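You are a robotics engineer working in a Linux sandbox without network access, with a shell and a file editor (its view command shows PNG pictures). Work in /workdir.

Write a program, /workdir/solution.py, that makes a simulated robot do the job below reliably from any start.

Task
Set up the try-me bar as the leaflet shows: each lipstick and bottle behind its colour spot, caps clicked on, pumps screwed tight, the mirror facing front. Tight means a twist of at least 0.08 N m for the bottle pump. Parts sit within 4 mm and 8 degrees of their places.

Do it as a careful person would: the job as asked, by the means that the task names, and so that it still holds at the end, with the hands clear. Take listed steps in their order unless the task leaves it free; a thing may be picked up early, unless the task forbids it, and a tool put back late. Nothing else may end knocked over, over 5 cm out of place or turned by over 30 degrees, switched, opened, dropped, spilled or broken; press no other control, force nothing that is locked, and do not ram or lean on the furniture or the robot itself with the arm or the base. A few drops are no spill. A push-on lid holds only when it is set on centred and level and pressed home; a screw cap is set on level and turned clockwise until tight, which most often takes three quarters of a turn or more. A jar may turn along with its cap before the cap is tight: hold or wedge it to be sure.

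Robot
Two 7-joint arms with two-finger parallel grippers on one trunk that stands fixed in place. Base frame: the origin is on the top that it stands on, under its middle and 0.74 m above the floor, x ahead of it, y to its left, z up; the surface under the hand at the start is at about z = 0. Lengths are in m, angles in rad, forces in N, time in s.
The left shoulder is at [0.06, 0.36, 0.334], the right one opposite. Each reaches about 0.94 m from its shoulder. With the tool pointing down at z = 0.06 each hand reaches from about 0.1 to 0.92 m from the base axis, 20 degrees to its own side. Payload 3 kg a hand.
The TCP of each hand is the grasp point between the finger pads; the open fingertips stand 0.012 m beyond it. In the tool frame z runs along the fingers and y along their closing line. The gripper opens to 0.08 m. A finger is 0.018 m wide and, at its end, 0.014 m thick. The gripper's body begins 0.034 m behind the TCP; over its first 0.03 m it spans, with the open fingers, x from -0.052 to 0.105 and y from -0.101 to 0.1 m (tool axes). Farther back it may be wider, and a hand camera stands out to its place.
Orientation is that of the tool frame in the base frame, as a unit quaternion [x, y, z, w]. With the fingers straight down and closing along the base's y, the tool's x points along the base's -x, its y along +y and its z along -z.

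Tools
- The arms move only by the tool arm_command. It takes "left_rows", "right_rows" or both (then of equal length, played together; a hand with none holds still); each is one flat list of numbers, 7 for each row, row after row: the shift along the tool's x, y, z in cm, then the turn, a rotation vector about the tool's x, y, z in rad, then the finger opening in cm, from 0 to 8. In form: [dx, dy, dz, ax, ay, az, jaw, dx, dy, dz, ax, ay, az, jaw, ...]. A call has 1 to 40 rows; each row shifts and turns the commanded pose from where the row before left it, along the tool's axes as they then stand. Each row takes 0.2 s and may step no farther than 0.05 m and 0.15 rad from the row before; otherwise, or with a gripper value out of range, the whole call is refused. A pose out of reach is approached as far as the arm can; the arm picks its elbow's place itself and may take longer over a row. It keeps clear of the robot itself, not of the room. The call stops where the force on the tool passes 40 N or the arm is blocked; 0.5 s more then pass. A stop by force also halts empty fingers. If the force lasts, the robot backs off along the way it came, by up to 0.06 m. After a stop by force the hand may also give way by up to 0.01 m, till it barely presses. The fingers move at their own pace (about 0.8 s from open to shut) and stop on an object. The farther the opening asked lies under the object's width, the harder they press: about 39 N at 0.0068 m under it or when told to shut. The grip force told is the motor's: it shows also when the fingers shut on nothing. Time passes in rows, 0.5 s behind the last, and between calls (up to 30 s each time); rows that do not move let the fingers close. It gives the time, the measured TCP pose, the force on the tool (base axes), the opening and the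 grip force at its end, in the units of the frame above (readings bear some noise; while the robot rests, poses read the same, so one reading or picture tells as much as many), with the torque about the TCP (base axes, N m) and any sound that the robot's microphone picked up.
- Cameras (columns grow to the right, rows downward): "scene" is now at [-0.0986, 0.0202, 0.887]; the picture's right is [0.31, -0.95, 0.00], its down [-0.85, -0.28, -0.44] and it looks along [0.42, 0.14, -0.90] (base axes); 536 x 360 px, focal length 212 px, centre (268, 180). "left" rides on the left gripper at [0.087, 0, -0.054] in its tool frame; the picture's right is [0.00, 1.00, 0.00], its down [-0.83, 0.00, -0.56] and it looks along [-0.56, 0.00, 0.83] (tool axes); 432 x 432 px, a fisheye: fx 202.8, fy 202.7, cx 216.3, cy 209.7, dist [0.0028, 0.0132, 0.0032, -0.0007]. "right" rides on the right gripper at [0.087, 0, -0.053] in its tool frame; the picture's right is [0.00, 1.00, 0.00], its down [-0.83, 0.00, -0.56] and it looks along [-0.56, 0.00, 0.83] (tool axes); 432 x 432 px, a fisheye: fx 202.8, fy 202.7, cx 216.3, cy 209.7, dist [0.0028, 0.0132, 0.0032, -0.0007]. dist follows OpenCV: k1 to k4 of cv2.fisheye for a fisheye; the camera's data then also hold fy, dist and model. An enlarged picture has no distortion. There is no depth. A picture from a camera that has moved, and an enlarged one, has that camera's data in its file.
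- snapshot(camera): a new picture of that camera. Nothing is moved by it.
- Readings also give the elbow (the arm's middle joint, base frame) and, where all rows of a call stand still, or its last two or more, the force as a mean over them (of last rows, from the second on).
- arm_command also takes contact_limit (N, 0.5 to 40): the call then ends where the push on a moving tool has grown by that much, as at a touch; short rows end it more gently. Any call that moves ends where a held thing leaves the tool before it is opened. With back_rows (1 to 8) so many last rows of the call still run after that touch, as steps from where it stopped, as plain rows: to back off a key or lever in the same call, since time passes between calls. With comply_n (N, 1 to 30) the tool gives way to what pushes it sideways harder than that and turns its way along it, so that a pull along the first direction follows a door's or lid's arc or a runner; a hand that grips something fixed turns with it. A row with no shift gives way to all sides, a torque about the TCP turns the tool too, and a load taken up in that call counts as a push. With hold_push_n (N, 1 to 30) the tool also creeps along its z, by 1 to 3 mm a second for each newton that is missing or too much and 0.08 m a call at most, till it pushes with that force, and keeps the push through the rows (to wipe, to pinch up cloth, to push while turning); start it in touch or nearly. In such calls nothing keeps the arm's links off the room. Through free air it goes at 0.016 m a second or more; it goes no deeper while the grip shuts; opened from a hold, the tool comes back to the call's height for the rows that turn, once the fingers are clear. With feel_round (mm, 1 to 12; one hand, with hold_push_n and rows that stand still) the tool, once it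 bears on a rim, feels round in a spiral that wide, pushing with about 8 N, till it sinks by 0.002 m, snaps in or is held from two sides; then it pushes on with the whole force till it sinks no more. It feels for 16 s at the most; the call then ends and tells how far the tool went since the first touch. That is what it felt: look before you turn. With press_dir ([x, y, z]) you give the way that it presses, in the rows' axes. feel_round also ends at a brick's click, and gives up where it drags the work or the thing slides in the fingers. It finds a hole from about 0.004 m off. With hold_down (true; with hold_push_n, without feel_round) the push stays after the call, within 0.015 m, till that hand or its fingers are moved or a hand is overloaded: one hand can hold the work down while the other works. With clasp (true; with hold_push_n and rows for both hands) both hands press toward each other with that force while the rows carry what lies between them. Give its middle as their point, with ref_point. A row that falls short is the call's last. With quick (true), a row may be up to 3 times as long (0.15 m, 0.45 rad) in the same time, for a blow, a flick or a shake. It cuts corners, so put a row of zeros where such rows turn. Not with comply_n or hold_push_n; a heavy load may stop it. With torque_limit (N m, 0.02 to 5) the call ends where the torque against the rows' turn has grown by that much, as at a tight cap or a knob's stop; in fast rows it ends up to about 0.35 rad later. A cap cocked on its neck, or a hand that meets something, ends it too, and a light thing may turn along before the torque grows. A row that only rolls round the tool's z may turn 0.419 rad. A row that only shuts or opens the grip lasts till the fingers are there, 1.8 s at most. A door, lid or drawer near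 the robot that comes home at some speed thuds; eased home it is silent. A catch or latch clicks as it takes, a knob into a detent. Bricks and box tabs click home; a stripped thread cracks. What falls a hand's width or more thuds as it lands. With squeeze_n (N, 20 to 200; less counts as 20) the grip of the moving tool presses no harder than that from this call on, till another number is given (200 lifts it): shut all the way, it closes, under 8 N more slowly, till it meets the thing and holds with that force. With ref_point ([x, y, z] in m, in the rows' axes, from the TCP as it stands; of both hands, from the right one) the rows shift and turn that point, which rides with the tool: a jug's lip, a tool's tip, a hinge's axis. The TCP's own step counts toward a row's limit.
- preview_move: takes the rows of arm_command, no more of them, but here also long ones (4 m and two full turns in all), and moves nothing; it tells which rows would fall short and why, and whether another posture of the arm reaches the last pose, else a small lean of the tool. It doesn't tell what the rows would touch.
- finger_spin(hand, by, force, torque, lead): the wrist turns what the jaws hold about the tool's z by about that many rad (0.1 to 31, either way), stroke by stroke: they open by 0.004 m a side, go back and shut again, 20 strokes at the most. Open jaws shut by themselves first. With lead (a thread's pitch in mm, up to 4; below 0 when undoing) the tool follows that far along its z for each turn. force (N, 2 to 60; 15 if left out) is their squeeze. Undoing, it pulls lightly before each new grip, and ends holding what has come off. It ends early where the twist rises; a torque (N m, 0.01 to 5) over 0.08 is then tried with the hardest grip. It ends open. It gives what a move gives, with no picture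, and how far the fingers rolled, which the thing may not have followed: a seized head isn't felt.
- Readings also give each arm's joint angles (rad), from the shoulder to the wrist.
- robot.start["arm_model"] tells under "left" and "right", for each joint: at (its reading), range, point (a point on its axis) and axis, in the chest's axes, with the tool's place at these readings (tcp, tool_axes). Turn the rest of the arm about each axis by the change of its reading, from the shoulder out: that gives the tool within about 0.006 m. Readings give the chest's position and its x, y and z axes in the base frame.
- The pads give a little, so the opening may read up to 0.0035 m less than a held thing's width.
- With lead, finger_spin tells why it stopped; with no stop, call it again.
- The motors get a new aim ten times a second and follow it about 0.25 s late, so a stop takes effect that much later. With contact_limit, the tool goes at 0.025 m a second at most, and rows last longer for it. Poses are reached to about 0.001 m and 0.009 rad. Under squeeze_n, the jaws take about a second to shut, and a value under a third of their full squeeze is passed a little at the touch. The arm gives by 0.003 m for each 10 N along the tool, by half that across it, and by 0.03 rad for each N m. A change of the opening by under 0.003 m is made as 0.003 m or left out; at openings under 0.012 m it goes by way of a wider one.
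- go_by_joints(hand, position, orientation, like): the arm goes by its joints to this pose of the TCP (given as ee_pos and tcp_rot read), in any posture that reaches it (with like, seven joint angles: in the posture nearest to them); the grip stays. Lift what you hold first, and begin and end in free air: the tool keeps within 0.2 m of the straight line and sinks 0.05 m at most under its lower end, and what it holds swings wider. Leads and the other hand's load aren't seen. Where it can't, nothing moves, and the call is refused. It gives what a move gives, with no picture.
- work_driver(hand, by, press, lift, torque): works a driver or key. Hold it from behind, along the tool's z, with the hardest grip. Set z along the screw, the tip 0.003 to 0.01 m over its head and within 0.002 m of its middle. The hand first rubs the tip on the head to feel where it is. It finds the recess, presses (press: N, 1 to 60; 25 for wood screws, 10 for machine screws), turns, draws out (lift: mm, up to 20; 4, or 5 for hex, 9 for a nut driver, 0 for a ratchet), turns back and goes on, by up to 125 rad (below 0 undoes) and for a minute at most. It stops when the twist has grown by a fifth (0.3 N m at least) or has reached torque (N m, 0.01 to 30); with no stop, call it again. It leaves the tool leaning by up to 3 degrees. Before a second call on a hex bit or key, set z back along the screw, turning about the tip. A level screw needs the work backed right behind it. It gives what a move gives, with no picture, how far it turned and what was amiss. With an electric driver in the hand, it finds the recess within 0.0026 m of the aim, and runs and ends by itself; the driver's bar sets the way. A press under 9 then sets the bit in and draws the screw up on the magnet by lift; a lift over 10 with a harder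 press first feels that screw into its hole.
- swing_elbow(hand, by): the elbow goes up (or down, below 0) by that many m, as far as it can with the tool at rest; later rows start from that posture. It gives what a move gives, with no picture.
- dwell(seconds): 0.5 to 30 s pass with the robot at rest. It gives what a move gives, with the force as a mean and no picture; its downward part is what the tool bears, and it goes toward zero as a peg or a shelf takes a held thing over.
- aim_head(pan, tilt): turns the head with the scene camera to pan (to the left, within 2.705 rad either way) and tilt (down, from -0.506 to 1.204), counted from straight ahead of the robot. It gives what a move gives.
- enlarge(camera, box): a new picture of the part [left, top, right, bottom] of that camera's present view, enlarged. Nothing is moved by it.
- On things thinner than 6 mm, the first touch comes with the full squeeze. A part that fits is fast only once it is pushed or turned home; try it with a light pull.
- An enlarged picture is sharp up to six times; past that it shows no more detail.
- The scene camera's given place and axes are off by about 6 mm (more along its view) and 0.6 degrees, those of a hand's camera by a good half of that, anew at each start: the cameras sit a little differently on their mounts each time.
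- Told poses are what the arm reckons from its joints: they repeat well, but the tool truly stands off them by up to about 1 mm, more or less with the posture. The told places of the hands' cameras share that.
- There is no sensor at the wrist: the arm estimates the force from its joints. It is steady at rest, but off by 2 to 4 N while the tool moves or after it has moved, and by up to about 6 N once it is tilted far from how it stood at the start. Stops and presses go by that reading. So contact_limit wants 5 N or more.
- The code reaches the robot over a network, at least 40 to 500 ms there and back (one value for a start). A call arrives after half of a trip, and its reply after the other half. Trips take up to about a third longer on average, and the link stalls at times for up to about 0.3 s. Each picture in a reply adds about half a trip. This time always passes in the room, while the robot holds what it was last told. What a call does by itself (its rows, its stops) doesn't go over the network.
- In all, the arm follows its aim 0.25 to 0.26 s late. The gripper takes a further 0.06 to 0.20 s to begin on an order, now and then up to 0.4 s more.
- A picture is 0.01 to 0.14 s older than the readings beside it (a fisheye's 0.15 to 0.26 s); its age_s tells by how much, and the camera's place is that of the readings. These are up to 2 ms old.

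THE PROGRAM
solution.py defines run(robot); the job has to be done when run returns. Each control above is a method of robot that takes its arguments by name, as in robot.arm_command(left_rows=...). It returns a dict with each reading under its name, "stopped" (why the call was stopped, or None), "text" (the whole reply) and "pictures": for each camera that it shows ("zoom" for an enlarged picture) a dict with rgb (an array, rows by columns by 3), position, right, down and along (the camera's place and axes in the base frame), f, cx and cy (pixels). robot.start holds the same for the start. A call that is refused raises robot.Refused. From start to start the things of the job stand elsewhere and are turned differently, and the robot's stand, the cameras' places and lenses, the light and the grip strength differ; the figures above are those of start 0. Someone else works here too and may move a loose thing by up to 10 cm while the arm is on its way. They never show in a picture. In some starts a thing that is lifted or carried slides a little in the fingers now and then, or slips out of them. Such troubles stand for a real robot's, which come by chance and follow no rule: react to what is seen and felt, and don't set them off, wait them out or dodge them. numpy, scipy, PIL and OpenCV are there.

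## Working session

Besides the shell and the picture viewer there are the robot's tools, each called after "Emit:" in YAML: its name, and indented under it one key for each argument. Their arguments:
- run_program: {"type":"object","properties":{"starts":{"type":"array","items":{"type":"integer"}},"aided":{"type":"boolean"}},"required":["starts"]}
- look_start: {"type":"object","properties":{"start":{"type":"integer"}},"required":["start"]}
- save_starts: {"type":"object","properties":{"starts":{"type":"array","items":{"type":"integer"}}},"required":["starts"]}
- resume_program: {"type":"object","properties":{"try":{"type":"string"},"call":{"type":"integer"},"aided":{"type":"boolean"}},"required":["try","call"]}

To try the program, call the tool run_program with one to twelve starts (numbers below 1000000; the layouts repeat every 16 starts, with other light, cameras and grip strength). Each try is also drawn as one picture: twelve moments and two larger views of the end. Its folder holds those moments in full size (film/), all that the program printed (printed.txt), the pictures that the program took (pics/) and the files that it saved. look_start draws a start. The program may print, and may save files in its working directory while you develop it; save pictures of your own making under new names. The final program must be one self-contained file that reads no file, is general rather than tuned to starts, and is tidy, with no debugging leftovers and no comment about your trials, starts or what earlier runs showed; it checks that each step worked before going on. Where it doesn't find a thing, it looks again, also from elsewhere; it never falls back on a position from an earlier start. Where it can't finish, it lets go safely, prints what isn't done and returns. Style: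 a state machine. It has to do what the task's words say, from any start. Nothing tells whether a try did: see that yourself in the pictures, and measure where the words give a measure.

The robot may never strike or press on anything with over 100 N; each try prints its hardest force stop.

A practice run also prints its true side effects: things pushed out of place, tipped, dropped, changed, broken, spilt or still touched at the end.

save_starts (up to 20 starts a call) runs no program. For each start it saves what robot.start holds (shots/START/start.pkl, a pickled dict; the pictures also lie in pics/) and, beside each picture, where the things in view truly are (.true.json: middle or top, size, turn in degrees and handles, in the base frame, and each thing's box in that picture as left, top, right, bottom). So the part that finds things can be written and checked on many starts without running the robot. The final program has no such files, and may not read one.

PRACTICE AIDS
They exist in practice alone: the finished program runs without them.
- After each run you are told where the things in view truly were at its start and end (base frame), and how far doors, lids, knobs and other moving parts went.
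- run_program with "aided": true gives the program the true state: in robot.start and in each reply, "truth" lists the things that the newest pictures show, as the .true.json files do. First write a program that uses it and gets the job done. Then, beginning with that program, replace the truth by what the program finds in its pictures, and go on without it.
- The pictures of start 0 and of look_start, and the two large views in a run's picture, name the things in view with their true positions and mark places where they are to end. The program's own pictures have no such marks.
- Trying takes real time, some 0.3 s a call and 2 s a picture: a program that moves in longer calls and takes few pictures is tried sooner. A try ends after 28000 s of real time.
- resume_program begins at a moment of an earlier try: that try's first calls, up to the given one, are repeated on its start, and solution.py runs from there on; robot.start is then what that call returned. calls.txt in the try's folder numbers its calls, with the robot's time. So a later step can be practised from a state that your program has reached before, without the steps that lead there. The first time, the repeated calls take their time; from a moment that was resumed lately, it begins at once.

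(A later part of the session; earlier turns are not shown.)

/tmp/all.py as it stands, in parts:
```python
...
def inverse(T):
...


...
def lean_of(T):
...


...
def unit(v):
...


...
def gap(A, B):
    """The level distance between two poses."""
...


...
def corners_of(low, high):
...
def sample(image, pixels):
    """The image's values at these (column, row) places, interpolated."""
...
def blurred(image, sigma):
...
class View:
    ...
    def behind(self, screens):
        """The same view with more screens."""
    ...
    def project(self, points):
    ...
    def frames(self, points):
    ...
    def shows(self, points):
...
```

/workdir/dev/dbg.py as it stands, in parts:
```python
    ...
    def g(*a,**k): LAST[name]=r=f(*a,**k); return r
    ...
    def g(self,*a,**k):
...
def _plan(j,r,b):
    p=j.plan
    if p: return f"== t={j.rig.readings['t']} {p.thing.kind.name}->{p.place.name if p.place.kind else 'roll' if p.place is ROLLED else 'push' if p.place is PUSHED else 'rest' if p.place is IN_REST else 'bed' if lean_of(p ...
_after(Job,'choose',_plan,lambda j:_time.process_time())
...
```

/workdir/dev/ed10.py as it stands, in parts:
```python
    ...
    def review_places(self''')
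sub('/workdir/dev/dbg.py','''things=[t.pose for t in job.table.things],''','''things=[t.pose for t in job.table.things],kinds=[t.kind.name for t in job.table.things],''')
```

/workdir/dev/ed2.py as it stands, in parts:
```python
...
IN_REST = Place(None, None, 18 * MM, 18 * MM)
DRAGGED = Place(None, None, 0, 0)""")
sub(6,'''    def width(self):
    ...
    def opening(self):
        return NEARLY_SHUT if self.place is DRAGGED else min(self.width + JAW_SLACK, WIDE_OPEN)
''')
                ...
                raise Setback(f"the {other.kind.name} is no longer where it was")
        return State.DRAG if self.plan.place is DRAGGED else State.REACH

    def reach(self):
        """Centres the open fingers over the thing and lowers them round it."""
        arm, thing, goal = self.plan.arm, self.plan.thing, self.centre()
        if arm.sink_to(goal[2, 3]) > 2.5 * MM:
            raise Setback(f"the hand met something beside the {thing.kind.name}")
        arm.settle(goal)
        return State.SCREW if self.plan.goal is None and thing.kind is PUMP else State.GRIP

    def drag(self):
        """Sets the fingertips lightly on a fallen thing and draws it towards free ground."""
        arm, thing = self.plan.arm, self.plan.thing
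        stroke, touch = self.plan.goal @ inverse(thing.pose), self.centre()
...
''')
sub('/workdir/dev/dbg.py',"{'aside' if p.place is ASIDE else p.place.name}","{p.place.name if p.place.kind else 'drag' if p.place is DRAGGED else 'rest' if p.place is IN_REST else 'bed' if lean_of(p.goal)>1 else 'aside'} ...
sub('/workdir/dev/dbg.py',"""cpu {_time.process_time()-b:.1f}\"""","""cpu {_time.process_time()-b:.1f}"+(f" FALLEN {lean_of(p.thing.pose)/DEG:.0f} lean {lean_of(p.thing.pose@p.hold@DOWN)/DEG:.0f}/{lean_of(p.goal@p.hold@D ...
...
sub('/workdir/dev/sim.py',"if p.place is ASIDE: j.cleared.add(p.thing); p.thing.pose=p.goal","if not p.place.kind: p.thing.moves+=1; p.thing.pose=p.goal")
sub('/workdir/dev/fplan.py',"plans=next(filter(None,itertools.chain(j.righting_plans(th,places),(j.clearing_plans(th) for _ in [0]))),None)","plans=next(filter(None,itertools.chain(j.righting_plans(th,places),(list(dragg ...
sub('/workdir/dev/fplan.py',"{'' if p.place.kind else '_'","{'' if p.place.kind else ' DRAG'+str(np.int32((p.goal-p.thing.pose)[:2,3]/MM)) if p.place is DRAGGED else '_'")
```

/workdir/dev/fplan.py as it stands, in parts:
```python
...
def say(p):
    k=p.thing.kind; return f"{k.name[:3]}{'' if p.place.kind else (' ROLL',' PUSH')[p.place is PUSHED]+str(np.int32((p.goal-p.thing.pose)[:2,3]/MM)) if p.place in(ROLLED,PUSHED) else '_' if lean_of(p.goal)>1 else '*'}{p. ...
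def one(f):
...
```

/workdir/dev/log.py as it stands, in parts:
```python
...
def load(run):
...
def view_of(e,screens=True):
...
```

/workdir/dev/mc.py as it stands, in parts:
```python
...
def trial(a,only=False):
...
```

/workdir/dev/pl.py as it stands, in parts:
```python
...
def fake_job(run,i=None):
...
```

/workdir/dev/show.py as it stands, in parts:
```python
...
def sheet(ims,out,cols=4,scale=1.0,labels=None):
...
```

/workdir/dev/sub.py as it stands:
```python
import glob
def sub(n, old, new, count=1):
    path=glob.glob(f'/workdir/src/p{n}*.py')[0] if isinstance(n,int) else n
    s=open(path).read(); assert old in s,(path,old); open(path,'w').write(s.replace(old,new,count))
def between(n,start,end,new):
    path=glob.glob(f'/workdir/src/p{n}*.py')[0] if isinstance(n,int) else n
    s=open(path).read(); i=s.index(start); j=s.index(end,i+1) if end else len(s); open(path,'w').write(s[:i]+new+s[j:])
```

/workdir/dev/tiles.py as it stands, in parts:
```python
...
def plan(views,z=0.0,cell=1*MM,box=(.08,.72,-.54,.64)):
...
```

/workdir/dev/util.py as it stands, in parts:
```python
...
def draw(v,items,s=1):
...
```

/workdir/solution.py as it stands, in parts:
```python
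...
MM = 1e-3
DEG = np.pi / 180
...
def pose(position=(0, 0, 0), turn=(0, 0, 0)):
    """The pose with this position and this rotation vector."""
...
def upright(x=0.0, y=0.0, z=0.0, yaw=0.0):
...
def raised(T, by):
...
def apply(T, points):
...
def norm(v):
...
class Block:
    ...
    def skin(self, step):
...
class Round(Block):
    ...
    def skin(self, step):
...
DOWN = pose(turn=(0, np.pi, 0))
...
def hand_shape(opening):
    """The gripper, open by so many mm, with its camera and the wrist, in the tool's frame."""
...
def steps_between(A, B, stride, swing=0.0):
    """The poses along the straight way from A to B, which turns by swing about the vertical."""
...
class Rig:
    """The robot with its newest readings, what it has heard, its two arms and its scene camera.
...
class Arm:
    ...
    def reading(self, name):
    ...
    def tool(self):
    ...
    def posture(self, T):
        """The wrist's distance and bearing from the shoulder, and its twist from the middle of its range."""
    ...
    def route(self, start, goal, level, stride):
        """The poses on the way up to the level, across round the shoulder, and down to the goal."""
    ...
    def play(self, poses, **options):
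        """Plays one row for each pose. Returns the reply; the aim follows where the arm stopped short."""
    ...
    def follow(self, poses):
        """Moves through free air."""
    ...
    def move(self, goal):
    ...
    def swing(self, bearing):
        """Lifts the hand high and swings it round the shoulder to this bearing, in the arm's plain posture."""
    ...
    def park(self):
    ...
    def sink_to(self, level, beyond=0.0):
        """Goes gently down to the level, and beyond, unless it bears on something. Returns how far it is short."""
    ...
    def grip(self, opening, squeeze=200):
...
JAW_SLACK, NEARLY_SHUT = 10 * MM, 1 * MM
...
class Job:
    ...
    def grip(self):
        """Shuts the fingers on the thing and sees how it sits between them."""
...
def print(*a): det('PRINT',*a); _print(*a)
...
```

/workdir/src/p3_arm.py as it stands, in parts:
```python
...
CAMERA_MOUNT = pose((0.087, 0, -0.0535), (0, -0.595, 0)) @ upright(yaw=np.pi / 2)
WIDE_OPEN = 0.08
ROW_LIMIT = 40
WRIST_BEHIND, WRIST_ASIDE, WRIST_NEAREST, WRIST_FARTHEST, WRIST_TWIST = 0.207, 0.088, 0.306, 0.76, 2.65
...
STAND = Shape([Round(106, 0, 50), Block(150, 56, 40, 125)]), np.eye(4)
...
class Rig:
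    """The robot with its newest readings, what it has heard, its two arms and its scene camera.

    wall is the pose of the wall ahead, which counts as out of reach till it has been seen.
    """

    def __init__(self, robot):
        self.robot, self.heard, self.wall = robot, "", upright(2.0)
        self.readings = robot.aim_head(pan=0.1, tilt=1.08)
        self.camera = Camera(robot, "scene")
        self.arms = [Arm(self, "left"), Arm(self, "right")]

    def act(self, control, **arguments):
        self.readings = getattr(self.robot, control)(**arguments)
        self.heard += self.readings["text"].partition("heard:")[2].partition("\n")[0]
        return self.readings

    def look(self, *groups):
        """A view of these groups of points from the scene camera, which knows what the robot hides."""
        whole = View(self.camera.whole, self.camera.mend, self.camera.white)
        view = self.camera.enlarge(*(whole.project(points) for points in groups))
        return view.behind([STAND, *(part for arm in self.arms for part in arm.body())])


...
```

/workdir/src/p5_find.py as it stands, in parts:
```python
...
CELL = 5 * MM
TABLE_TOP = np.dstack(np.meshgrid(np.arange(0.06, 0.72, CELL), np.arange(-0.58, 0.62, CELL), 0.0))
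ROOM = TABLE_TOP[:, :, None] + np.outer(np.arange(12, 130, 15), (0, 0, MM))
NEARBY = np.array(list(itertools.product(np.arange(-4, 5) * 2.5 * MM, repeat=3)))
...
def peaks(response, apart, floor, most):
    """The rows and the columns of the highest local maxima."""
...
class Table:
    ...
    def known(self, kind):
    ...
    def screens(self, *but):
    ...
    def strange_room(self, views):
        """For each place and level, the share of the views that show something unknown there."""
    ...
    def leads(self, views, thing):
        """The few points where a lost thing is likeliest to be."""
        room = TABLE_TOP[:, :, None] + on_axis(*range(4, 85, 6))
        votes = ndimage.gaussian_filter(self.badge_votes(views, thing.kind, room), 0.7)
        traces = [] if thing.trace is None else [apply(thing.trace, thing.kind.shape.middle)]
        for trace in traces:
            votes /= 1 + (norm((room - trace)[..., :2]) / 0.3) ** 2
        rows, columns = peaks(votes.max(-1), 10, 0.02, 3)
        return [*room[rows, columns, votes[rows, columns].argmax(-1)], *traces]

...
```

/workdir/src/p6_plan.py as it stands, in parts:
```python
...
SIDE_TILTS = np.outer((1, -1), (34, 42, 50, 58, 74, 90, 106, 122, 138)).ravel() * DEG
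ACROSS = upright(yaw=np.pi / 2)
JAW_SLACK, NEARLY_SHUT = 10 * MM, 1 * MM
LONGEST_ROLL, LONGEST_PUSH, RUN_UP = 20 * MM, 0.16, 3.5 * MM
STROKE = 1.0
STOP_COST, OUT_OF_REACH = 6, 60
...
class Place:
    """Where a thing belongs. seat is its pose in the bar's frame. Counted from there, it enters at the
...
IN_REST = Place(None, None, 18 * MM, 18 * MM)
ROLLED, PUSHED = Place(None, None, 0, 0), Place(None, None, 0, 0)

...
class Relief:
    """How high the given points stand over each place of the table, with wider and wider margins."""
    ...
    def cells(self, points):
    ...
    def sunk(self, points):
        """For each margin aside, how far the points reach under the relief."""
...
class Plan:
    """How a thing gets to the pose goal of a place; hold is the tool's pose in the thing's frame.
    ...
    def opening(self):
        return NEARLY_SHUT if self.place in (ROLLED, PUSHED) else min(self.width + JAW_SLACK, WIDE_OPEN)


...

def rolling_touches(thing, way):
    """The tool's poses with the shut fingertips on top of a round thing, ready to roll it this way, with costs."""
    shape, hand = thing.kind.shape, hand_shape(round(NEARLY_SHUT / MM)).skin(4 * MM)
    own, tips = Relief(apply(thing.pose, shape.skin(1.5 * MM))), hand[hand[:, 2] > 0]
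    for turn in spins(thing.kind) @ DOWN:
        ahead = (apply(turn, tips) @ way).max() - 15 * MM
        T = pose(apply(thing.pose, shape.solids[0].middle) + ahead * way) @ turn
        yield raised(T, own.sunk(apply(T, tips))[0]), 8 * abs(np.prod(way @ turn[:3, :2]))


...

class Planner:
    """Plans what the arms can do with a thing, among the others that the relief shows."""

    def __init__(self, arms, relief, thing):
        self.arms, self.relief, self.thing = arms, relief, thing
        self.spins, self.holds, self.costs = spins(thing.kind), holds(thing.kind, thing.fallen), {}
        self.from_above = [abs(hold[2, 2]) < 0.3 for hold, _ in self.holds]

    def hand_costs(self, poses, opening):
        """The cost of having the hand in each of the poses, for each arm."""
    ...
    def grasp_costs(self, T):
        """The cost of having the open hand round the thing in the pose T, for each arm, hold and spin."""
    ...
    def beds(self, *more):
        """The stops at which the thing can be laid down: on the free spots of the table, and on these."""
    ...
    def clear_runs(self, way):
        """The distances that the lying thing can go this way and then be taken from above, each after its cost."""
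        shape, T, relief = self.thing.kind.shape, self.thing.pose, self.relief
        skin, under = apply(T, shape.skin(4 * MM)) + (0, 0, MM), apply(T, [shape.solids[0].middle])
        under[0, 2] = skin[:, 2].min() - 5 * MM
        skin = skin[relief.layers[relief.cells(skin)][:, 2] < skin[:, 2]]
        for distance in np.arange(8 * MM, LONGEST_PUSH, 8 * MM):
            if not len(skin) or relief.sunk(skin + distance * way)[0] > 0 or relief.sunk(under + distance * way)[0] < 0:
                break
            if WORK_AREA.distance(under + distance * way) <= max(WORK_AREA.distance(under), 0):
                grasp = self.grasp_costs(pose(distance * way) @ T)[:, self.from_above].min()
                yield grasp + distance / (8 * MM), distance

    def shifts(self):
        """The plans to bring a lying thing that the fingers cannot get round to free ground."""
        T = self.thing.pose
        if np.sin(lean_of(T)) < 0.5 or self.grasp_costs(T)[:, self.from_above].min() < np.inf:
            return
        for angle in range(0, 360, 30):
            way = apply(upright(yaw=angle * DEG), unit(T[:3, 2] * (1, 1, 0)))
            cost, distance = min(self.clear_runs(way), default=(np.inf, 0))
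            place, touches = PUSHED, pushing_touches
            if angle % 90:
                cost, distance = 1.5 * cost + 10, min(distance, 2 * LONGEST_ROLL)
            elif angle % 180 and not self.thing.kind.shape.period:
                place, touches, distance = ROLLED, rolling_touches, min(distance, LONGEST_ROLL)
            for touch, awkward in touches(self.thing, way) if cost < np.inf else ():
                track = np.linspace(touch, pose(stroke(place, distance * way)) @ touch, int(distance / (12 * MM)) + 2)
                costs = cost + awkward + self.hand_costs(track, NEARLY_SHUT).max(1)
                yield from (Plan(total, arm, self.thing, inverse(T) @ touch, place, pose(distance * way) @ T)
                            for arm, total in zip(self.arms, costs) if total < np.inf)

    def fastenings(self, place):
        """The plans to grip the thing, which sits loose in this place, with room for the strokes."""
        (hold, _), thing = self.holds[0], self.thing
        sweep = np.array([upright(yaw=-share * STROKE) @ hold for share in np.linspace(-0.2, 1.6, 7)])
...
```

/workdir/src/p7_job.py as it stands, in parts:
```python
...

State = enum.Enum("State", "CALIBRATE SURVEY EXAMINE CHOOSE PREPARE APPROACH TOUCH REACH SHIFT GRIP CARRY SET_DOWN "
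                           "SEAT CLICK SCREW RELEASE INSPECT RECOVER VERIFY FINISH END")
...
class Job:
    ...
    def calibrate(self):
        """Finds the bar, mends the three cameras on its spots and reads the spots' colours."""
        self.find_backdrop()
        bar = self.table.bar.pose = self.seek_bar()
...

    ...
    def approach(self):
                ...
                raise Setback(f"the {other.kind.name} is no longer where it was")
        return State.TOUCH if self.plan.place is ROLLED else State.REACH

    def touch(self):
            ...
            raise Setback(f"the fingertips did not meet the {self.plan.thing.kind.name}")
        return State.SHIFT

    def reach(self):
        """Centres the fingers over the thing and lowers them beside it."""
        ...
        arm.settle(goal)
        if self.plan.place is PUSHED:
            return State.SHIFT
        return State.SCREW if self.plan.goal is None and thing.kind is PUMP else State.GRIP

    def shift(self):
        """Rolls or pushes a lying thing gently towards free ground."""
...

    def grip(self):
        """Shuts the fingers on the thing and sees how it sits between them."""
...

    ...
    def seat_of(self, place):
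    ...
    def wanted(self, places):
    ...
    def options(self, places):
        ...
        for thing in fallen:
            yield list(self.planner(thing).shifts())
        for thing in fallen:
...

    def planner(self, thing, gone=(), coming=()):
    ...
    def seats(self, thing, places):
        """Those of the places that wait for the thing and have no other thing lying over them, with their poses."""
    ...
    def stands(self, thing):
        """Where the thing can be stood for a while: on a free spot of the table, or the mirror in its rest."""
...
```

```bash
cd /workdir; cat > dev/exp4.py <<'E'

def run(robot):
    np.set_printoptions(precision=1,suppress=True)
    rig=Rig(robot); L,R=rig.arms
    def where(arm,name,near):
        ts=[t for c in (arm.side,) for t in robot.snapshot(camera=c)['truth'] if name in t['name']]
        return min(ts,key=lambda t:norm(np.array(t['centre'][:2])-near[:2]))
    hand=hand_shape(1).skin(4*MM)
    for arm,other,name,c,way,top,yaw in ((R,L,'coral',(.334,.216),(0,1,0),.0195,60),(L,R,'pecan',(.318,-.178),(1,0,0),.036,-60)):
        other.park(); c=np.array([*c,0.]); way=np.array(way,float); H=upright(yaw=yaw*DEG)@DOWN
        arm.swing(arm.posture(pose(c)@H)[1]); arm.grip(NEARLY_SHUT)
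        arm.follow(arm.route(arm.aim,pose(c-.05*way+(0,0,.15))@H,.25,.035))
        c=np.array(where(arm,name,c)['centre'])*(1,1,0)
        arm.move(pose(c-.045*way+(0,0,.074))@H); arm.play(steps_between(arm.aim,pose(c+.03*way+(0,0,.074))@H,.003)); arm.move(raised(arm.aim,.06))
        t=where(arm,name,c); print(name,t['centre'],t['tilt'],t.get('yaw'))
        for k,(ang,tilt,mode) in enumerate([(90,0,0),(270,0,1),(0,0,0),(180,0,1),(90,.5,0),(270,.5,0),(0,.5,1),(180,.5,2)]):
            if t['tilt']<80: break
            c=np.array(t['centre']); p=c-way*(.015 if name=='coral' else .005)
            T=pose(p)@H@pose(turn=(0,tilt,0)); pts=apply(T,hand); low=pts[pts[:,2]<pts[:,2].min()+MM].mean(0)
            T=pose(np.array([*p[:2],top])-low)@T
            if name=='coral':
                pass
            arm.move(raised(T,.07)); arm.move(raised(T,.006)); s=arm.sink_to(T[2,3],8*MM); F0=arm.reading('force')
            d=apply(upright(yaw=ang*DEG),way)*.02
            kw=[dict(contact_limit=15),dict(hold_push_n=6,press_dir=[float(v) for v in -T[2,:3]]),{}][mode]
            r=arm.play(steps_between(arm.aim,pose(d-(0,0,MM*(mode!=1)))@arm.aim,.0025),**kw); F1=arm.reading('force'); z=arm.tool[2,3]-T[2,3]
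            arm.move(raised(arm.aim,.07)); t=where(arm,name,c)
            print(' ',ang,tilt,mode,'short',round(s/MM,1),round(z/MM,1),F0,F1,'want',d/MM,'got',(t['centre']-c)/MM,t['tilt'],t.get('yaw'),(r['stopped'] or '')[:50])
        arm.move(raised(arm.aim,.1))
E
cat src/p*.py dev/exp4.py > solution.py; python3 -c "import solution"; rm -rf __pycache__
```

```text
(no output)
```

Emit:
run_program:
  starts: [0]
  aided: true

```text
start 0: the program ran to its end; ended at 154 s after 79 calls; force stops 0; side effects: none; picture: runs/035_start0/film.png
truly, at the start (base frame, m): try-me bar middle [0.369, 0.036, 0.016], turned -95.0 degrees; ruby tester lipstick middle [0.454, 0.269, 0.035], turned -114.0 degrees; coral tester lipstick middle [0.334, 0.216, 0.035], turned -17.0 degrees; petal tester lipstick middle [0.386, 0.258, 0.035], turned -124.0 degrees; plum tester lipstick middle [0.253, 0.235, 0.035], turned -99.0 degrees; buff tester bottle middle [0.543, -0.147, 0.037], turned -104.0 degrees; pecan tester bottle middle [0.318, -0.178, 0.037], turned 139.0 degrees; tester mirror middle [0.416, 0.469, 0.067], turned -95.0 degrees; swab pot middle [0.607, -0.157, 0.039], turned 51.0 degrees; bottle pump middle [0.185, -0.155, 0.052], turned -52.0 degrees; bottle pump middle [0.224, -0.206, 0.052], turned -52.0 degrees; mirror rest middle [0.413, 0.469, 0.011], turned -95.0 degrees; try-me bar leaflet middle [0.589, 0.127, 0.133], turned -90.0 degrees; broad security case middle [0.445, -0.39, 0.038], turned -86.0 degrees
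truly, at the end (base frame, m): try-me bar middle [0.369, 0.036, 0.016], turned -95.0 degrees; ruby tester lipstick middle [0.454, 0.269, 0.035], turned -114.0 degrees; coral tester lipstick middle [0.345, 0.268, 0.01], turned -18.0 degrees; petal tester lipstick middle [0.387, 0.257, 0.035], turned -123.0 degrees; plum tester lipstick middle [0.253, 0.235, 0.035], turned -99.0 degrees; buff tester bottle middle [0.543, -0.147, 0.037], turned -104.0 degrees; pecan tester bottle middle [0.374, -0.177, 0.036], turned 143.0 degrees; swab pot middle [0.607, -0.157, 0.039], turned 51.0 degrees; lipstick cap middle [0.25, -0.031, 0.021], turned 82.0 degrees; bottle pump middle [0.185, -0.155, 0.052], turned -52.0 degrees; bottle pump middle [0.224, -0.206, 0.052], turned -52.0 degrees; pump holder middle [0.205, -0.181, 0.028], turned -52.0 degrees; tall security case middle [0.335, -0.41, 0.054], turned -84.0 degrees; broad security case middle [0.445, -0.39, 0.038], turned -86.0 degrees; slim security case middle [0.445, -0.495, 0.046], turned -98.0 degrees; squat security case middle [0.335, -0.5, 0.03], turned -95.0 degrees
coral [0.345, 0.25, 0.01] 90 -17.0
  90 0 0 short 0.6 0.6 [-1.   0.   1.2] [ 3.  -0.4  1.8] want [-20.   0.   0.] got [-17.  -1.   0.] 90 -18.0 
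  270 0 1 short 0.3 0.5 [-1.1  1.1  0.8] [-2.4  1.4  7. ] want [20. -0.  0.] got [19.  2.  0.] 90 -18.0 
  0 0 0 short 0.6 0.7 [ 0.4  0.7 -0.2] [1.  0.2 3.2] want [ 0. 20.  0.] got [-1. 15.  0.] 90 -18.0 
  180 0 1 short 0.6 0.6 [-0.3  1.3  1.3] [-0.6  2.4  4.7] want [ -0. -20.   0.] got [ -1. -19.   0.] 90 -18.0 
  90 0.5 0 short 0.4 0.3 [-0.1  1.3  2.3] [1.2 1.1 2.2] want [-20.   0.   0.] got [-14.   1.   0.] 90 -18.0 
  270 0.5 0 short 0.5 0.4 [-0.5  0.3 -0.7] [-1.3  1.9  3.5] want [20. -0.  0.] got [13.  0.  0.] 90 -18.0 
  0 0.5 1 short 0.4 0.1 [0.1 1.8 1.2] [0.6 0.5 3.9] want [ 0. 20.  0.] got [ 1. 20.  0.] 90 -18.0 
  180 0.5 2 short 8.2 7.2 [0.3 1.6 1.4] [0.  1.8 0.3] want [ -0. -20.   0.] got [0. 0. 0.] 90 -18.0 
pecan [0.374, -0.177, 0.036] 0 143.0
```

```bash
cd /workdir/dev; cp -r ../src old/src_035; cat > ed24.py <<'E'
from sub import *
sub(6,'''LONGEST_ROLL, LONGEST_PUSH, RUN_UP = 20 * MM, 0.16, 3.5 * MM
''','''LONGEST_ROLL, LONGEST_DRAG = 22 * MM, 0.24
''')
sub(6,'''ACROSS = upright''','''DRAG_TILTS = np.array([0, 15, -15, 30, -30, 45, -45]) * DEG
ACROSS = upright''')
sub(6,'''ROLLED, PUSHED = Place(None, None, 0, 0), Place(None, None, 0, 0)''','''DRAGGED = Place(None, None, 0, 0)''')
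sub(6,'''self.place in (ROLLED, PUSHED)''','''self.place is DRAGGED''')
between(6,'def rolling_touches','class Planner','''def rolled(thing, shift):
    """The part of the shift that a lying thing goes by rolling; fingertips on top of it go that much farther."""
    across = unit(np.cross((0, 0, 1), thing.pose[:3, 2]))
    return (thing.kind.shape.period == 0) * (shift @ across) * across


def touches(thing):
    """The ways to set the shut fingertips on top of a lying thing: the tool's pose, the corners of what bears on
    the thing (from their middle), and a cost."""
    body, hand = thing.kind.shape.solids[0], hand_shape(round(NEARLY_SHUT / MM)).skin(4 * MM)
    own, fingers = Relief(apply(thing.pose, thing.kind.shape.skin(1.5 * MM))), hand[hand[:, 2] > -30 * MM]
    for along, yaw, tilt in itertools.product((0, -0.5, 0.5), np.arange(0, 360, 15) * DEG, DRAG_TILTS):
        turn, edge = upright(yaw=yaw) @ DOWN @ pose(turn=(0, tilt, 0)), np.sign(tilt)
        T = pose(apply(thing.pose, body.middle + (0, 0, along * body.half[2]))) @ turn @ pose(FINGERTIPS * (edge, 0, -1))
        sole = FINGERTIPS * (edge == 0, 1, 0)
        yield (raised(T, own.sunk(apply(T, fingers))[0]), apply(turn, corners_of(-sole, sole)),
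               10 * abs(tilt) + 6 * abs(along))


''')
sub(3,'''WIDE_OPEN = 0.08
''','''WIDE_OPEN, FINGERTIPS = 0.08, np.array([9, 14.5, 12]) * MM
''')
sub(6,'LONGEST_PUSH','LONGEST_DRAG')
between(6,'    def shifts(self):','    def fastenings','''    def drags(self):
        """The plans to bring a lying thing that the fingers cannot get round to free ground, or nearer to it."""
        thing, T = self.thing, self.thing.pose
        if np.sin(lean_of(T)) < 0.5 or self.grasp_costs(T)[:, self.from_above].min() < np.inf:
            return
        starts = [start for start in touches(thing) if self.hand_costs(start[0][None], NEARLY_SHUT).min() < np.inf]
        for angle in range(0, 360, 15) if starts else ():
            way = apply(upright(yaw=angle * DEG), unit(T[:3, 2] * (1, 1, 0)))
            cost, distance = min(self.clear_runs(way), default=(np.inf, 0))
            longest = min(distance, LONGEST_ROLL / max(norm(rolled(thing, way)), 0.01))
            for part, (touch, sole, awkward) in itertools.product({longest, min(longest, 0.04)} - {0}, starts):
                roll = rolled(thing, part * way)
                if np.ptp(sole @ unit(roll)) >= 1.25 * norm(roll):
                    track = np.linspace(pose(-roll / 2), pose(part * way + roll / 2), int(part / (12 * MM)) + 3) @ touch
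                    costs = cost + awkward + 300 * (distance - part) + self.hand_costs(track, NEARLY_SHUT).max(1)
                    yield from (Plan(total, arm, thing, inverse(T) @ track[0], DRAGGED, pose(part * way) @ T)
                                for arm, total in zip(self.arms, costs) if total < np.inf)

''')
sub(7,'.shifts())','.drags())')
sub(7,'TOUCH REACH SHIFT GRIP','TOUCH DRAG REACH GRIP')
sub(7,'is ROLLED else State.REACH','is DRAGGED else State.REACH')
between(7,'    def shift(self):','    def grip(self):','')
sub(7,'''        if self.plan.place is PUSHED:
            return State.SHIFT
''','')
sub(7,'''        return State.SHIFT

''','''        return State.DRAG

    def drag(self):
        """Draws a lying thing along under the fingertips, towards free ground."""
        arm, thing = self.plan.arm, self.plan.thing
        shift = (self.plan.goal - thing.pose)[:3, 3]
        goal = pose(shift + rolled(thing, shift)) @ arm.aim
        poses = [arm.aim] * 3 + steps_between(arm.aim, goal, max(2.5 * MM, gap(arm.aim, goal) / 35))
        arm.play(poses, hold_push_n=7, press_dir=(-goal[2, :3]).tolist())
        arm.move(raised(arm.aim, 60 * MM))
        return State.INSPECT

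''')
sub('/workdir/dev/fplan.py',"(' ROLL',' PUSH')[p.place is PUSHED]","' DRAG'")
sub('/workdir/dev/fplan.py',"p.place in(ROLLED,PUSHED)","p.place is DRAGGED")
sub('/workdir/dev/dbg.py',"'roll' if p.place is ROLLED else 'push' if p.place is PUSHED","'drag' if p.place is DRAGGED")
E
python3 ed24.py; timeout 570 python3 mc.py "[$(cut -d' ' -f1 none.out | cut -d, -f2 | tr '\n' ',')]"
```

```text
3,1 mir[401 275   2]: mir DRAG[-47  53]L26 mir_L61 mir*L32 18s
12,7 pec[496 -52  18]: pec DRAG[ -44 -111]R29 pec_R68 pec*L37 19s
15,10 pet[393 226   9]: pet DRAG[ 0 71]L29 pet_L72 pet*L40 19s
5,24 cap[260  28  42]: cap DRAG[-14 -18]L30 capL82 19s
11,28 pet[318  81  41]: cap*L79 pluR86 NONE 9s
5,46 pet[328  12  41]: pet DRAG[-84 -23]R42 pet_L88 pet*L37 13s
13,52 plu[282 243   9]: plu DRAG[16 53]R26 plu_R66 plu*L37 27s
14,53 plu[374 191   9]: plu DRAG[39 27]L22 NONE 36s
9,49 swa[ 464 -132   18]: swa DRAG[-17 -18]R45 swa DRAG[-17 -18]R28 swa DRAG[-16 -17]R19 swa_L66 swa*L32 73s
14,97 plu[339 234   9]: NONE 7s
7,92 cap[ 309 -103   42]: cap DRAG[-15   0]R19 capL48 15s
15,98 pet[369 197   9]: pet DRAG[-9 38]R37 pet_L72 pet*L40 16s
5,101 mir[583 359   3]: mir DRAG[-17  36]L20 mir_L58 mirL30 14s
14,119 plu[448 241   9]: NONE 7s
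```

```bash
cd /workdir/dev; cat > d1.py <<'E'
from mc import *
for a in ((14,97),(14,119),(11,28)):
    j,th=trial(a,True); P=j.planner(th); g=P.grasp_costs(th.pose)
    print(a,'take',g.min((1,2)),'above',g[:,P.from_above].min(),'seats',[(P.grasp_costs(T).min((1,2))) for p,T in j.seats(th,j.places)],'stands',len(j.stands(th)),'beds',len(P.beds()))
    print([(t.kind.name[:3],np.int32(t.pose[:3,3]/MM).tolist()) for t in j.table.things if t.pose is not None], len(j.table.clutter))
    c=j.table.clutter; print(c.min(0),c.max(0))
E
python3 d1.py
```

```text
(14, 97) take [10.32 11.57] above 10.317851200208175 seats [array([inf, inf])] stands 28 beds 146
[('bar', [368, 17, 0]), ('lea', [515, 121, 3]), ('pec', [409, 62, 9]), ('buf', [411, 128, 9]), ('rub', [342, 116, 15]), ('cor', [340, 51, 15]), ('pet', [339, -14, 15]), ('plu', [357, 203, 9]), ('pum', [313, -208, 0]), ('pum', [411, 128, 71]), ('pum', [409, 62, 71]), ('mir', [419, -20, 9]), ('mir', [423, 443, 0]), ('swa', [404, -95, 11]), ('cap', [249, 34, 0]), ('cap', [161, 81, 0]), ('cap', [246, 85, 0]), ('cap', [193, -63, 0])] 9352
[ 0.18 -0.58  0.03] [0.72 0.62 0.13]
(14, 119) take [14.64 15.31] above 14.63898053536498 seats [array([inf, inf])] stands 28 beds 146
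[('bar', [368, 17, 0]), ('lea', [515, 121, 3]), ('pec', [409, 62, 9]), ('buf', [411, 128, 9]), ('rub', [342, 116, 15]), ('cor', [340, 51, 15]), ('pet', [339, -14, 15]), ('plu', [471, 268, 9]), ('pum', [313, -208, 0]), ('pum', [411, 128, 71]), ('pum', [409, 62, 71]), ('mir', [419, -20, 9]), ('mir', [423, 443, 0]), ('swa', [404, -95, 11]), ('cap', [249, 34, 0]), ('cap', [161, 81, 0]), ('cap', [246, 85, 0]), ('cap', [193, -63, 0])] 9352
[ 0.18 -0.58  0.03] [0.72 0.62 0.13]
(11, 28) take [inf inf] above inf seats [array([6.18, 6.09])] stands 28 beds 140
[('bar', [332, 6, 0]), ('lea', [483, 52, 4]), ('pec', [375, 49, 10]), ('buf', [380, 115, 10]), ('rub', [311, 106, 16]), ('cor', [306, 40, 16]), ('pet', [353, 88, 41]), ('plu', [182, 127, 0]), ('pum', [181, -210, 0]), ('pum', [380, 115, 72]), ('pum', [375, 49, 72]), ('mir', [381, -33, 10]), ('mir', [281, 405, 0]), ('swa', [364, -108, 12]), ('cap', [117, -75, 0]), ('cap', [163, 24, 0]), ('cap', [221, 45, 0]), ('cap', [161, -54, 0])] 6113
[ 0.18 -0.58  0.03] [0.7  0.62 0.13]
```

```bash
cd /workdir/dev; cat > d1.py <<'E'
from mc import *
j,th=trial((14,97),True); c=j.table.clutter; n=c[norm(c[:,:2]-(.337,-.08))<.13]; print(len(n),n.min(0),n.max(0))
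E
python3 d1.py; timeout 400 python3 fp2.py "031*" "66#" "69#120" "74#" "79#44" "64#" 2>&1 | tail; (python3 mc.py "[$(cat mc.out mc2.out | grep -E 'PUSH|ROLL' | grep -v NONE| cut -d' ' -f1 | cut -d, -f2 | tr '\n' ',')]" > mc3.out 2>&1 &)
```

```text
68 [ 0.34 -0.15  0.07] [ 0.36 -0.13  0.13]
64#295 cap:  cap DRAG[-18  15]L17 lean0/0 h20 w20| cap_R70 lean16/16 h32 w20| cap*R40 lean32/58 h32 w20| 68s
64#321 cap:  cap DRAG[-23   0]L17 lean0/0 h20 w20| cap_R69 lean16/16 h32 w20| cap*R40 lean32/58 h32 w20| 59s
64#333 cap:  cap_R78 lean16/16 h32 w20| cap*R40 lean32/58 h32 w20| 29s
64#327 cap:  cap DRAG[-23   0]L17 lean0/0 h20 w20| cap_R68 lean14/16 h32 w20| cap*R40 lean32/58 h32 w20| 60s
66#60 swab pot:  swa DRAG[ -18 -191]L39 lean0/0 h29 w36| swa_L60 lean0/0 h28 w36| swa*L31 lean32/58 h48 w36| 16s
69#120 swab pot:  NONE 10s
66#177 ruby lipstick:  rub DRAG[-47  -9]L22 lean0/0 h18 w20| rub*L60 lean56/34 h31 w20| NONE 23s
74#51 buff bottle:  buf DRAG[47 -7]R23 lean0/0 h46 w36| buf_L65 lean0/0 h28 w36| buf*L34 lean32/58 h46 w36| 21s
74#187 plum lipstick:  plu_R102 lean32/32 h14 w20| plu_L62 lean32/32 h31 w20| plu*L37 lean32/58 h31 w20| 18s
79#44 buff bottle:  buf DRAG[ -9 -30]R17 lean0/0 h31 w36| buf_R83 lean16/16 h28 w36| buf*R53 lean32/58 h46 w36| 11s
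```

```bash
cd /workdir/dev; cat > d2.py <<'E'
from fp2 import *
j=fake_job(sys.argv[1],int(sys.argv[2]))
for p in j.places:
    for t in j.table.known(p.kind):
        if norm((t.pose-j.seat_of(p))[:3,3])<.008: p.thing=t; p.done=True
th=[t for t in j.wanted(j.places) if t.fallen][0]; P=j.planner(th); g=P.grasp_costs(th.pose)
print('take',g.min((1,2)),'above',g[:,P.from_above].min(),'seats',[(P.grasp_costs(T).min((1,2))) for p,T in j.seats(th,j.places)])
c=np.array([P.hand_costs(s[0][None],NEARLY_SHUT)[:,0] for s in touches(th)]); print((c<99).sum(0),c.min(0))
for a in range(0,360,30):
    way=apply(upright(yaw=a*DEG),unit(th.pose[:3,2]*(1,1,0))); r=list(P.clear_runs(way)); print(a,way[:2],len(r),min(r,default=0))
r=P.relief; im=cv2.cvtColor(np.uint8(255-(r.layers[...,0]>0)*60-r.layers[...,0].clip(0,.15)/.15*180),cv2.COLOR_GRAY2BGR)
im[r.cells(apply(th.pose,th.kind.shape.skin(.001)))]=(0,0,255); cv2.imwrite('/workdir/v/a.png',im[::-1,::-1])
E
python3 d2.py 031_start69 120
```

```text
take [inf inf] above inf seats [array([0.2, 0.1])]
[11  0] [11.47   inf]
0 [-0.98  0.22] 11 (np.float64(inf), np.float64(0.008))
30 [-0.95 -0.3 ] 0 0
60 [-0.68 -0.74] 0 0
90 [-0.22 -0.98] 0 0
120 [ 0.3  -0.95] 0 0
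150 [ 0.74 -0.68] 0 0
180 [ 0.98 -0.22] 8 (np.float64(inf), np.float64(0.008))
210 [0.95 0.3 ] 8 (np.float64(inf), np.float64(0.008))
240 [0.68 0.74] 29 (np.float64(26.25585704367634), np.float64(0.12))
270 [0.22 0.98] 26 (np.float64(25.17887987311716), np.float64(0.10400000000000001))
300 [-0.3   0.95] 7 (np.float64(inf), np.float64(0.008))
330 [-0.74  0.68] 9 (np.float64(inf), np.float64(0.008))
```

View /workdir/v/a.png

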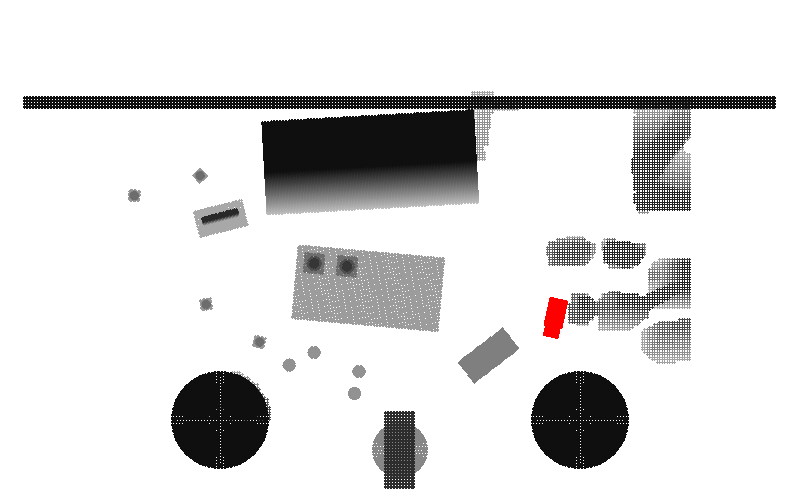

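```bash
cd /workdir/dev; cat > ed25.py <<'E'
from sub import *
sub(6,'''LONGEST_ROLL, LONGEST_DRAG = 22 * MM, 0.24
''','''SHORTEST_DRAG, SHORT_DRAG, LONGEST_DRAG = 8 * MM, 40 * MM, 240 * MM
''')
sub(6,'np.arange(8 * MM, LONGEST_DRAG, 8 * MM)','np.arange(SHORTEST_DRAG, LONGEST_DRAG, SHORTEST_DRAG)')
sub(6,'distance / (8 * MM), distance','distance / SHORTEST_DRAG, distance')
between(6,'    def drags(self):','    def fastenings','''    def drags(self):
        """The plans to bring a lying thing that the fingers cannot get round to free ground, or nearer to it."""
        thing, T = self.thing, self.thing.pose
        if np.sin(lean_of(T)) < 0.5 or self.grasp_costs(T)[:, self.from_above].min() < np.inf:
            return
        starts = [start for start in touches(thing) if self.hand_costs(start[0][None], NEARLY_SHUT).min() < np.inf]
        for angle in range(0, 360, 15) if starts else ():
            way = apply(upright(yaw=angle * DEG), unit(T[:3, 2] * (1, 1, 0)))
            roll, (cost, distance) = rolled(thing, way), min(self.clear_runs(way), default=(np.inf, 0))
            for touch, sole, awkward in starts if cost < np.inf else ():
                longest = min(distance, 0.7 * np.ptp(sole @ roll) / (roll @ roll) if norm(roll) > 0.01 else np.inf)
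                for part in {longest, min(longest, SHORT_DRAG)} if longest >= SHORTEST_DRAG else ():
                    ends = pose(-part * roll / 2) @ touch, pose(part * (way + roll / 2)) @ touch
                    costs = self.hand_costs(np.linspace(*ends, int(gap(*ends) / (12 * MM)) + 2), NEARLY_SHUT).max(1)
                    costs += cost + awkward + STOP_COST * distance / part
                    yield from (Plan(total, arm, thing, inverse(T) @ ends[0], DRAGGED, pose(part * way) @ T)
                                for arm, total in zip(self.arms, costs) if total < np.inf)

''')
E
python3 ed25.py; timeout 500 python3 fp2.py "031*" "69#120"; sleep 200; cat mc3.out
```

```text
69#120 swab pot:  swa DRAG[4 8]L114 lean30/30 h43 w36| swa DRAG[ 6 12]L80 lean30/30 h28 w36| swa DRAG[ 8 15]L62 lean15/15 h39 w36| swa DRAG[20 13]L51 lean15/15 h39 w36| swa DRAG[24 15]L34 lean0/0 h29 w36| swa DRAG[-5 18]L24 lean0/0 h29 w36| swa_L61 lean0/0 h48 w36| swa*L31 lean32/58 h48 w36| 142s
7,4 cap[226  17  10]: cap DRAG[-21   8]L15 cap*R65 75s
11,6 cap[207 -16  10]: cap DRAG[-13   8]R25 cap_L67 cap*L37 76s
0,11 pum[142 -41  12]: pum DRAG[30 79]L31 pum_L67 pumL32 27s
11,17 swa[ 438 -105   18]: swa DRAG[  22 -101]R25 swa*R33 32s
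15,21 buf[ 536 -237   18]: buf DRAG[  2 -23]R15 buf_R83 buf*R55 30s
0,33 pum[212 -37  12]: pum DRAG[ -7 -22]R21 pum_R68 pumR33 35s
5,35 mir[401 306   3]: mir DRAG[-15   0]L24 mir_L67 mirL30 30s
12,40 mir[429 326   3]: mir DRAG[-14   5]L21 mir_L68 mir*L33 17s
15,32 cap[211  91  10]: cap DRAG[-22  51]R23 cap_R107 cap*R77 75s
14,42 swa[ 493 -162   18]: swa DRAG[-31  -3]R17 swa_L77 swa*L44 32s
12,51 cor[237 310   9]: cor DRAG[36 52]R24 cor_L66 cor*L40 29s
6,58 swa[ 480 -134   18]: swa DRAG[ 14 -28]R15 swa*R43 34s
3,45 cap[238  38  10]: cap DRAG[-24 -20]L21 cap_R69 cap*L39 58s
9,60 swa[ 494 -290   18]: swa DRAG[ 16 -36]R20 swa_R66 swa*R37 30s
3,67 mir[365 308   3]: mir DRAG[-3 15]R21 mir_L66 mir*L32 25s
15,87 cor[200  76   9]: cor DRAG[-4 23]R25 cor_L82 cor*L42 16s
6,80 mir[269 346   3]: mir DRAG[ 3 87]L42 mir_L58 mir*L29 23s
9,93 rub[378 175   9]: rub DRAG[46 44]L25 rub*L34 16s
6,91 pum[ 338 -112   12]: pum DRAG[-77 -21]L25 pumL44 36s
0,99 cor[319 216   9]: cor DRAG[-9 63]R27 cor_L74 cor*L47 22s
```

```bash
cd /workdir/dev; cat > cov.py <<'E'
from pl import *
G=np.dstack(np.meshgrid(np.arange(-.14,.74,.005),np.arange(-.7,.7,.005),.012))
def cover(run,i0,i1):
    L=load(run); j=fake_job(run,i1); n=np.zeros(G.shape[:2]); col=np.zeros(G.shape)
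    for e in L[i0:i1+1]:
        v=view_of(e).behind([STAND,*(a.column for a in j.rig.arms),*j.table.screens()]); s=v.shows(G); n+=s; col+=s[...,None]*sample(v.rgb,v.project(G))
    a=cv2.applyColorMap(np.uint8(n.clip(0,5)*51),cv2.COLORMAP_JET)[...,::-1]; b=np.uint8(col/np.maximum(n,1)[...,None])
    out=[]
    for im in (a,b):
        im=im.copy(); im[::20,8::20]=255; out.append(cv2.resize(np.ascontiguousarray(im.transpose(1,0,2)[::-1,::-1]),None,fx=2,fy=2,interpolation=0))
    return out
if __name__=='__main__':
    ims=[]
    for spec in sys.argv[1:]:
        r,a,b=spec.split(','); ims+=cover(r,int(a),int(b))
    sheet(ims,'/workdir/v/a.png',2,1,['']*len(ims))
E
python3 cov.py 034_start212,151,162 034_start212,163,175 031_start64,59,71
```

```text
(no output)
```

View /workdir/v/a.png

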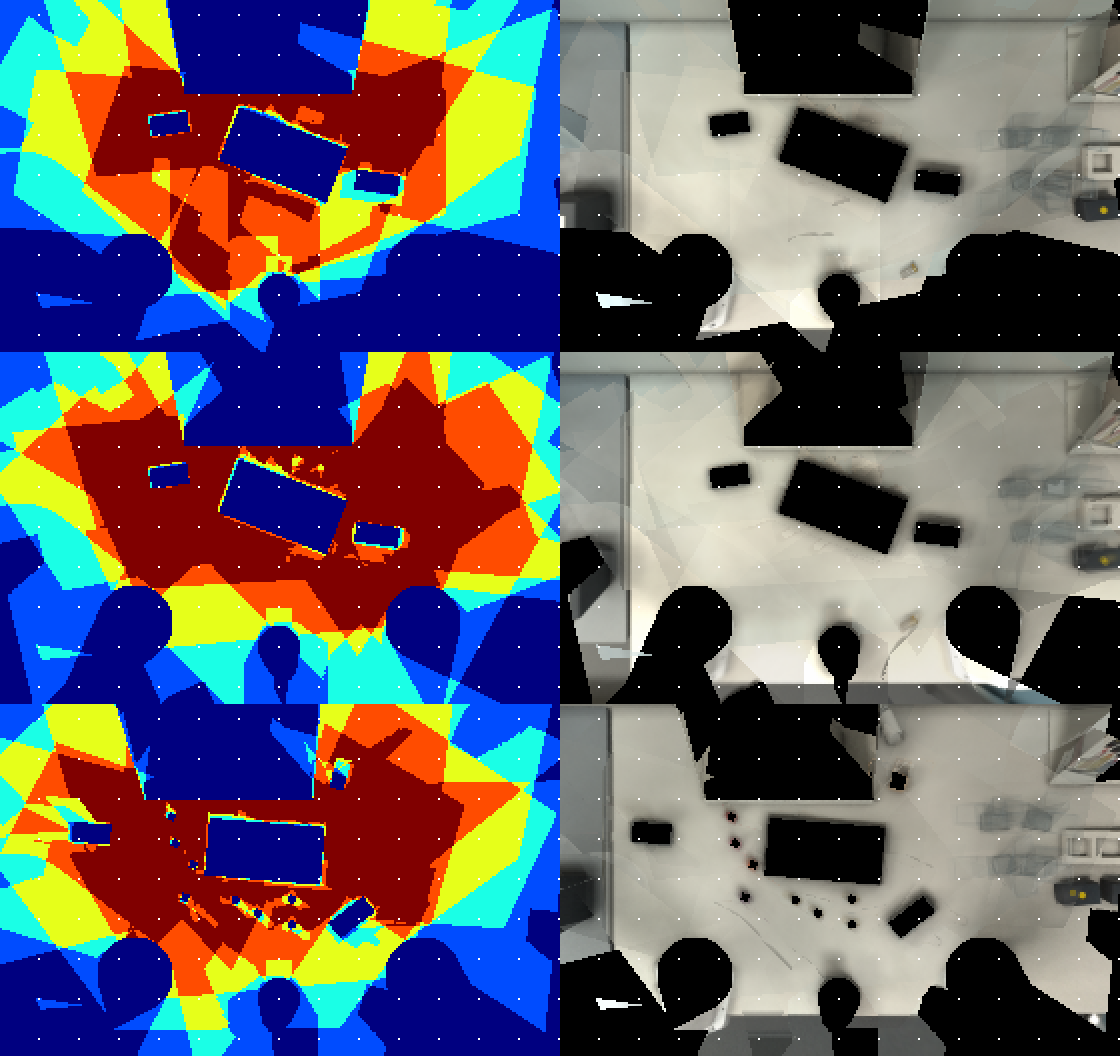

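```bash
cd /workdir/dev; cat > ed26.py <<'E'
from sub import *
sub(5,'''ROOM = TABLE_TOP''','''WHOLE_TOP = np.dstack(np.meshgrid(np.arange(-0.06, 0.72, CELL), np.arange(-0.58, 0.62, CELL), 0.0))
ROOM = TABLE_TOP''')
sub(5,'room = TABLE_TOP[:, :, None] + on_axis','room = WHOLE_TOP[:, :, None] + on_axis')
E
python3 ed26.py; cat > ld.py <<'E'
from pl import *
def survey_views(run,i):
    L=load(run); j=fake_job(run,i+1); vs=[]; k=i
    while L[k]['tag'].startswith('survey') and (k==i or L[k]['tag']!='survey'):
        e=L[k]; k-=1
        if 'backdrop' in e['tag']: continue
        j.rig.readings=e['readings']
        vs.append(view_of(e).behind([STAND,*([a.column for a in j.rig.arms if a.side==e['hand']] or [p for a in j.rig.arms for p in a.body()])]))
    return j,vs,L
def one(c):
    run,n,true=c; L=load(run); i=[k for k,e in enumerate(L) if e['tag']=='survey'][n]
    j,vs,L=survey_views(run,i); o=''
    for th in j.table.things:
        if th.pose is None and th.kind.badge:
            k=j.table.things.index(th); th.trace=[e['things'][k] for e in L[:i] if len(e['things'])>k and e['things'][k] is not None][-1]
            o+=f'{run}#{i} {th.kind.name} true {true} leads {[np.int32(p/MM).tolist() for p in j.table.leads(vs,th)]}\n'; break
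    f=j.table.strange_room(vs); low=f[...,:2].mean(-1)-f[...,3:].mean(-1); r=blurred(low,2.5)-blurred(low,8); p=peaks(r,10,.1,5)
    print(o,'   strange',[(np.int32(a[:2]/MM).tolist(),round(float(b),2)) for a,b in zip(TABLE_TOP[p],r[p])],flush=True)
if __name__=='__main__':
    import multiprocessing as mp
    cv2.setNumThreads(1)
    mp.Pool(2).map(one,[('034_start212',n,(57,-173)) for n in (2,3,4)]+[('031_start64',n,(682,-122)) for n in (1,2,3)]+[('031_start66',2,(478,53)),('031_start69',3,(266,-310))],1)
E
python3 ld.py
```

```text
034_start212#162 cap true (57, -173) leads [[69, -184, 16], [135, 0, 20]]
    strange [([60, -179], 0.52), ([60, 265], 0.49), ([180, 550], 0.49), ([570, 525], 0.48), ([475, 30], 0.47)]
034_start212#123 cap true (57, -173) leads [[204, 115, 16], [201, 140, 20]]
    strange [([205, 105], 0.54), ([545, -580], 0.51), ([155, 540], 0.5), ([295, 525], 0.48), ([665, -580], 0.47)]
034_start212#175 cap true (57, -173) leads [[74, -184, 16], [164, -214, 82], [135, 0, 20]]
    strange [([265, 540], 0.53), ([135, -364], 0.46), ([670, -189], 0.44), ([60, -179], 0.43), ([670, 530], 0.42)]
031_start64#46 swab pot true (682, -122) leads [[429, -114, 16], [564, -569, 16], [699, -109, 34], [606, -157, 39]]
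    strange [([715, 570], 0.49), ([715, -524], 0.47), ([640, 300], 0.45), ([135, 330], 0.43), ([470, 40], 0.42)]
031_start64#71 swab pot true (682, -122) leads [[714, -109, 22], [659, -149, 4], [294, -64, 52], [606, -157, 39]]
    strange [([715, -129], 0.52), ([625, -64], 0.5), ([715, 565], 0.46), ([110, -294], 0.42), ([715, -524], 0.42)]
031_start64#90 swab pot true (682, -122) leads [[434, -84, 22], [714, -109, 22], [589, -84, 4], [606, -157, 39]]
    strange [([715, 570], 0.54), ([60, 265], 0.51), ([715, -524], 0.49), ([185, 580], 0.49), ([605, 565], 0.48)]
    strange [([605, -99], 0.52), ([470, 120], 0.48), ([715, 570], 0.43), ([255, -559], 0.43), ([100, 280], 0.41)]
031_start69#115 swab pot true (266, -310) leads [[234, -299, 22], [369, -84, 34], [239, -64, 22], [402, -148, 39]]
    strange [([185, 615], 0.58), ([60, 270], 0.53), ([635, -84], 0.47), ([205, -514], 0.45), ([575, 615], 0.41)]
```

```bash
cd /workdir/dev; cat > d3.py <<'E'
from log import *
ims=[];lab=[]
L=load('034_start212')
for i,e in enumerate(L):
    if e['hand']!='scene':
        v=view_of(e)
        if v.frames(np.array([[-.05,0,.12]])).all(): ims.append(draw(v,[STAND],.9)); lab.append(f"{i} {v.eye}")
print(len(ims)); sheet(ims[:6],'/workdir/v/a.png',3,1,lab[:6])
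E
python3 d3.py
```

```text
9
```

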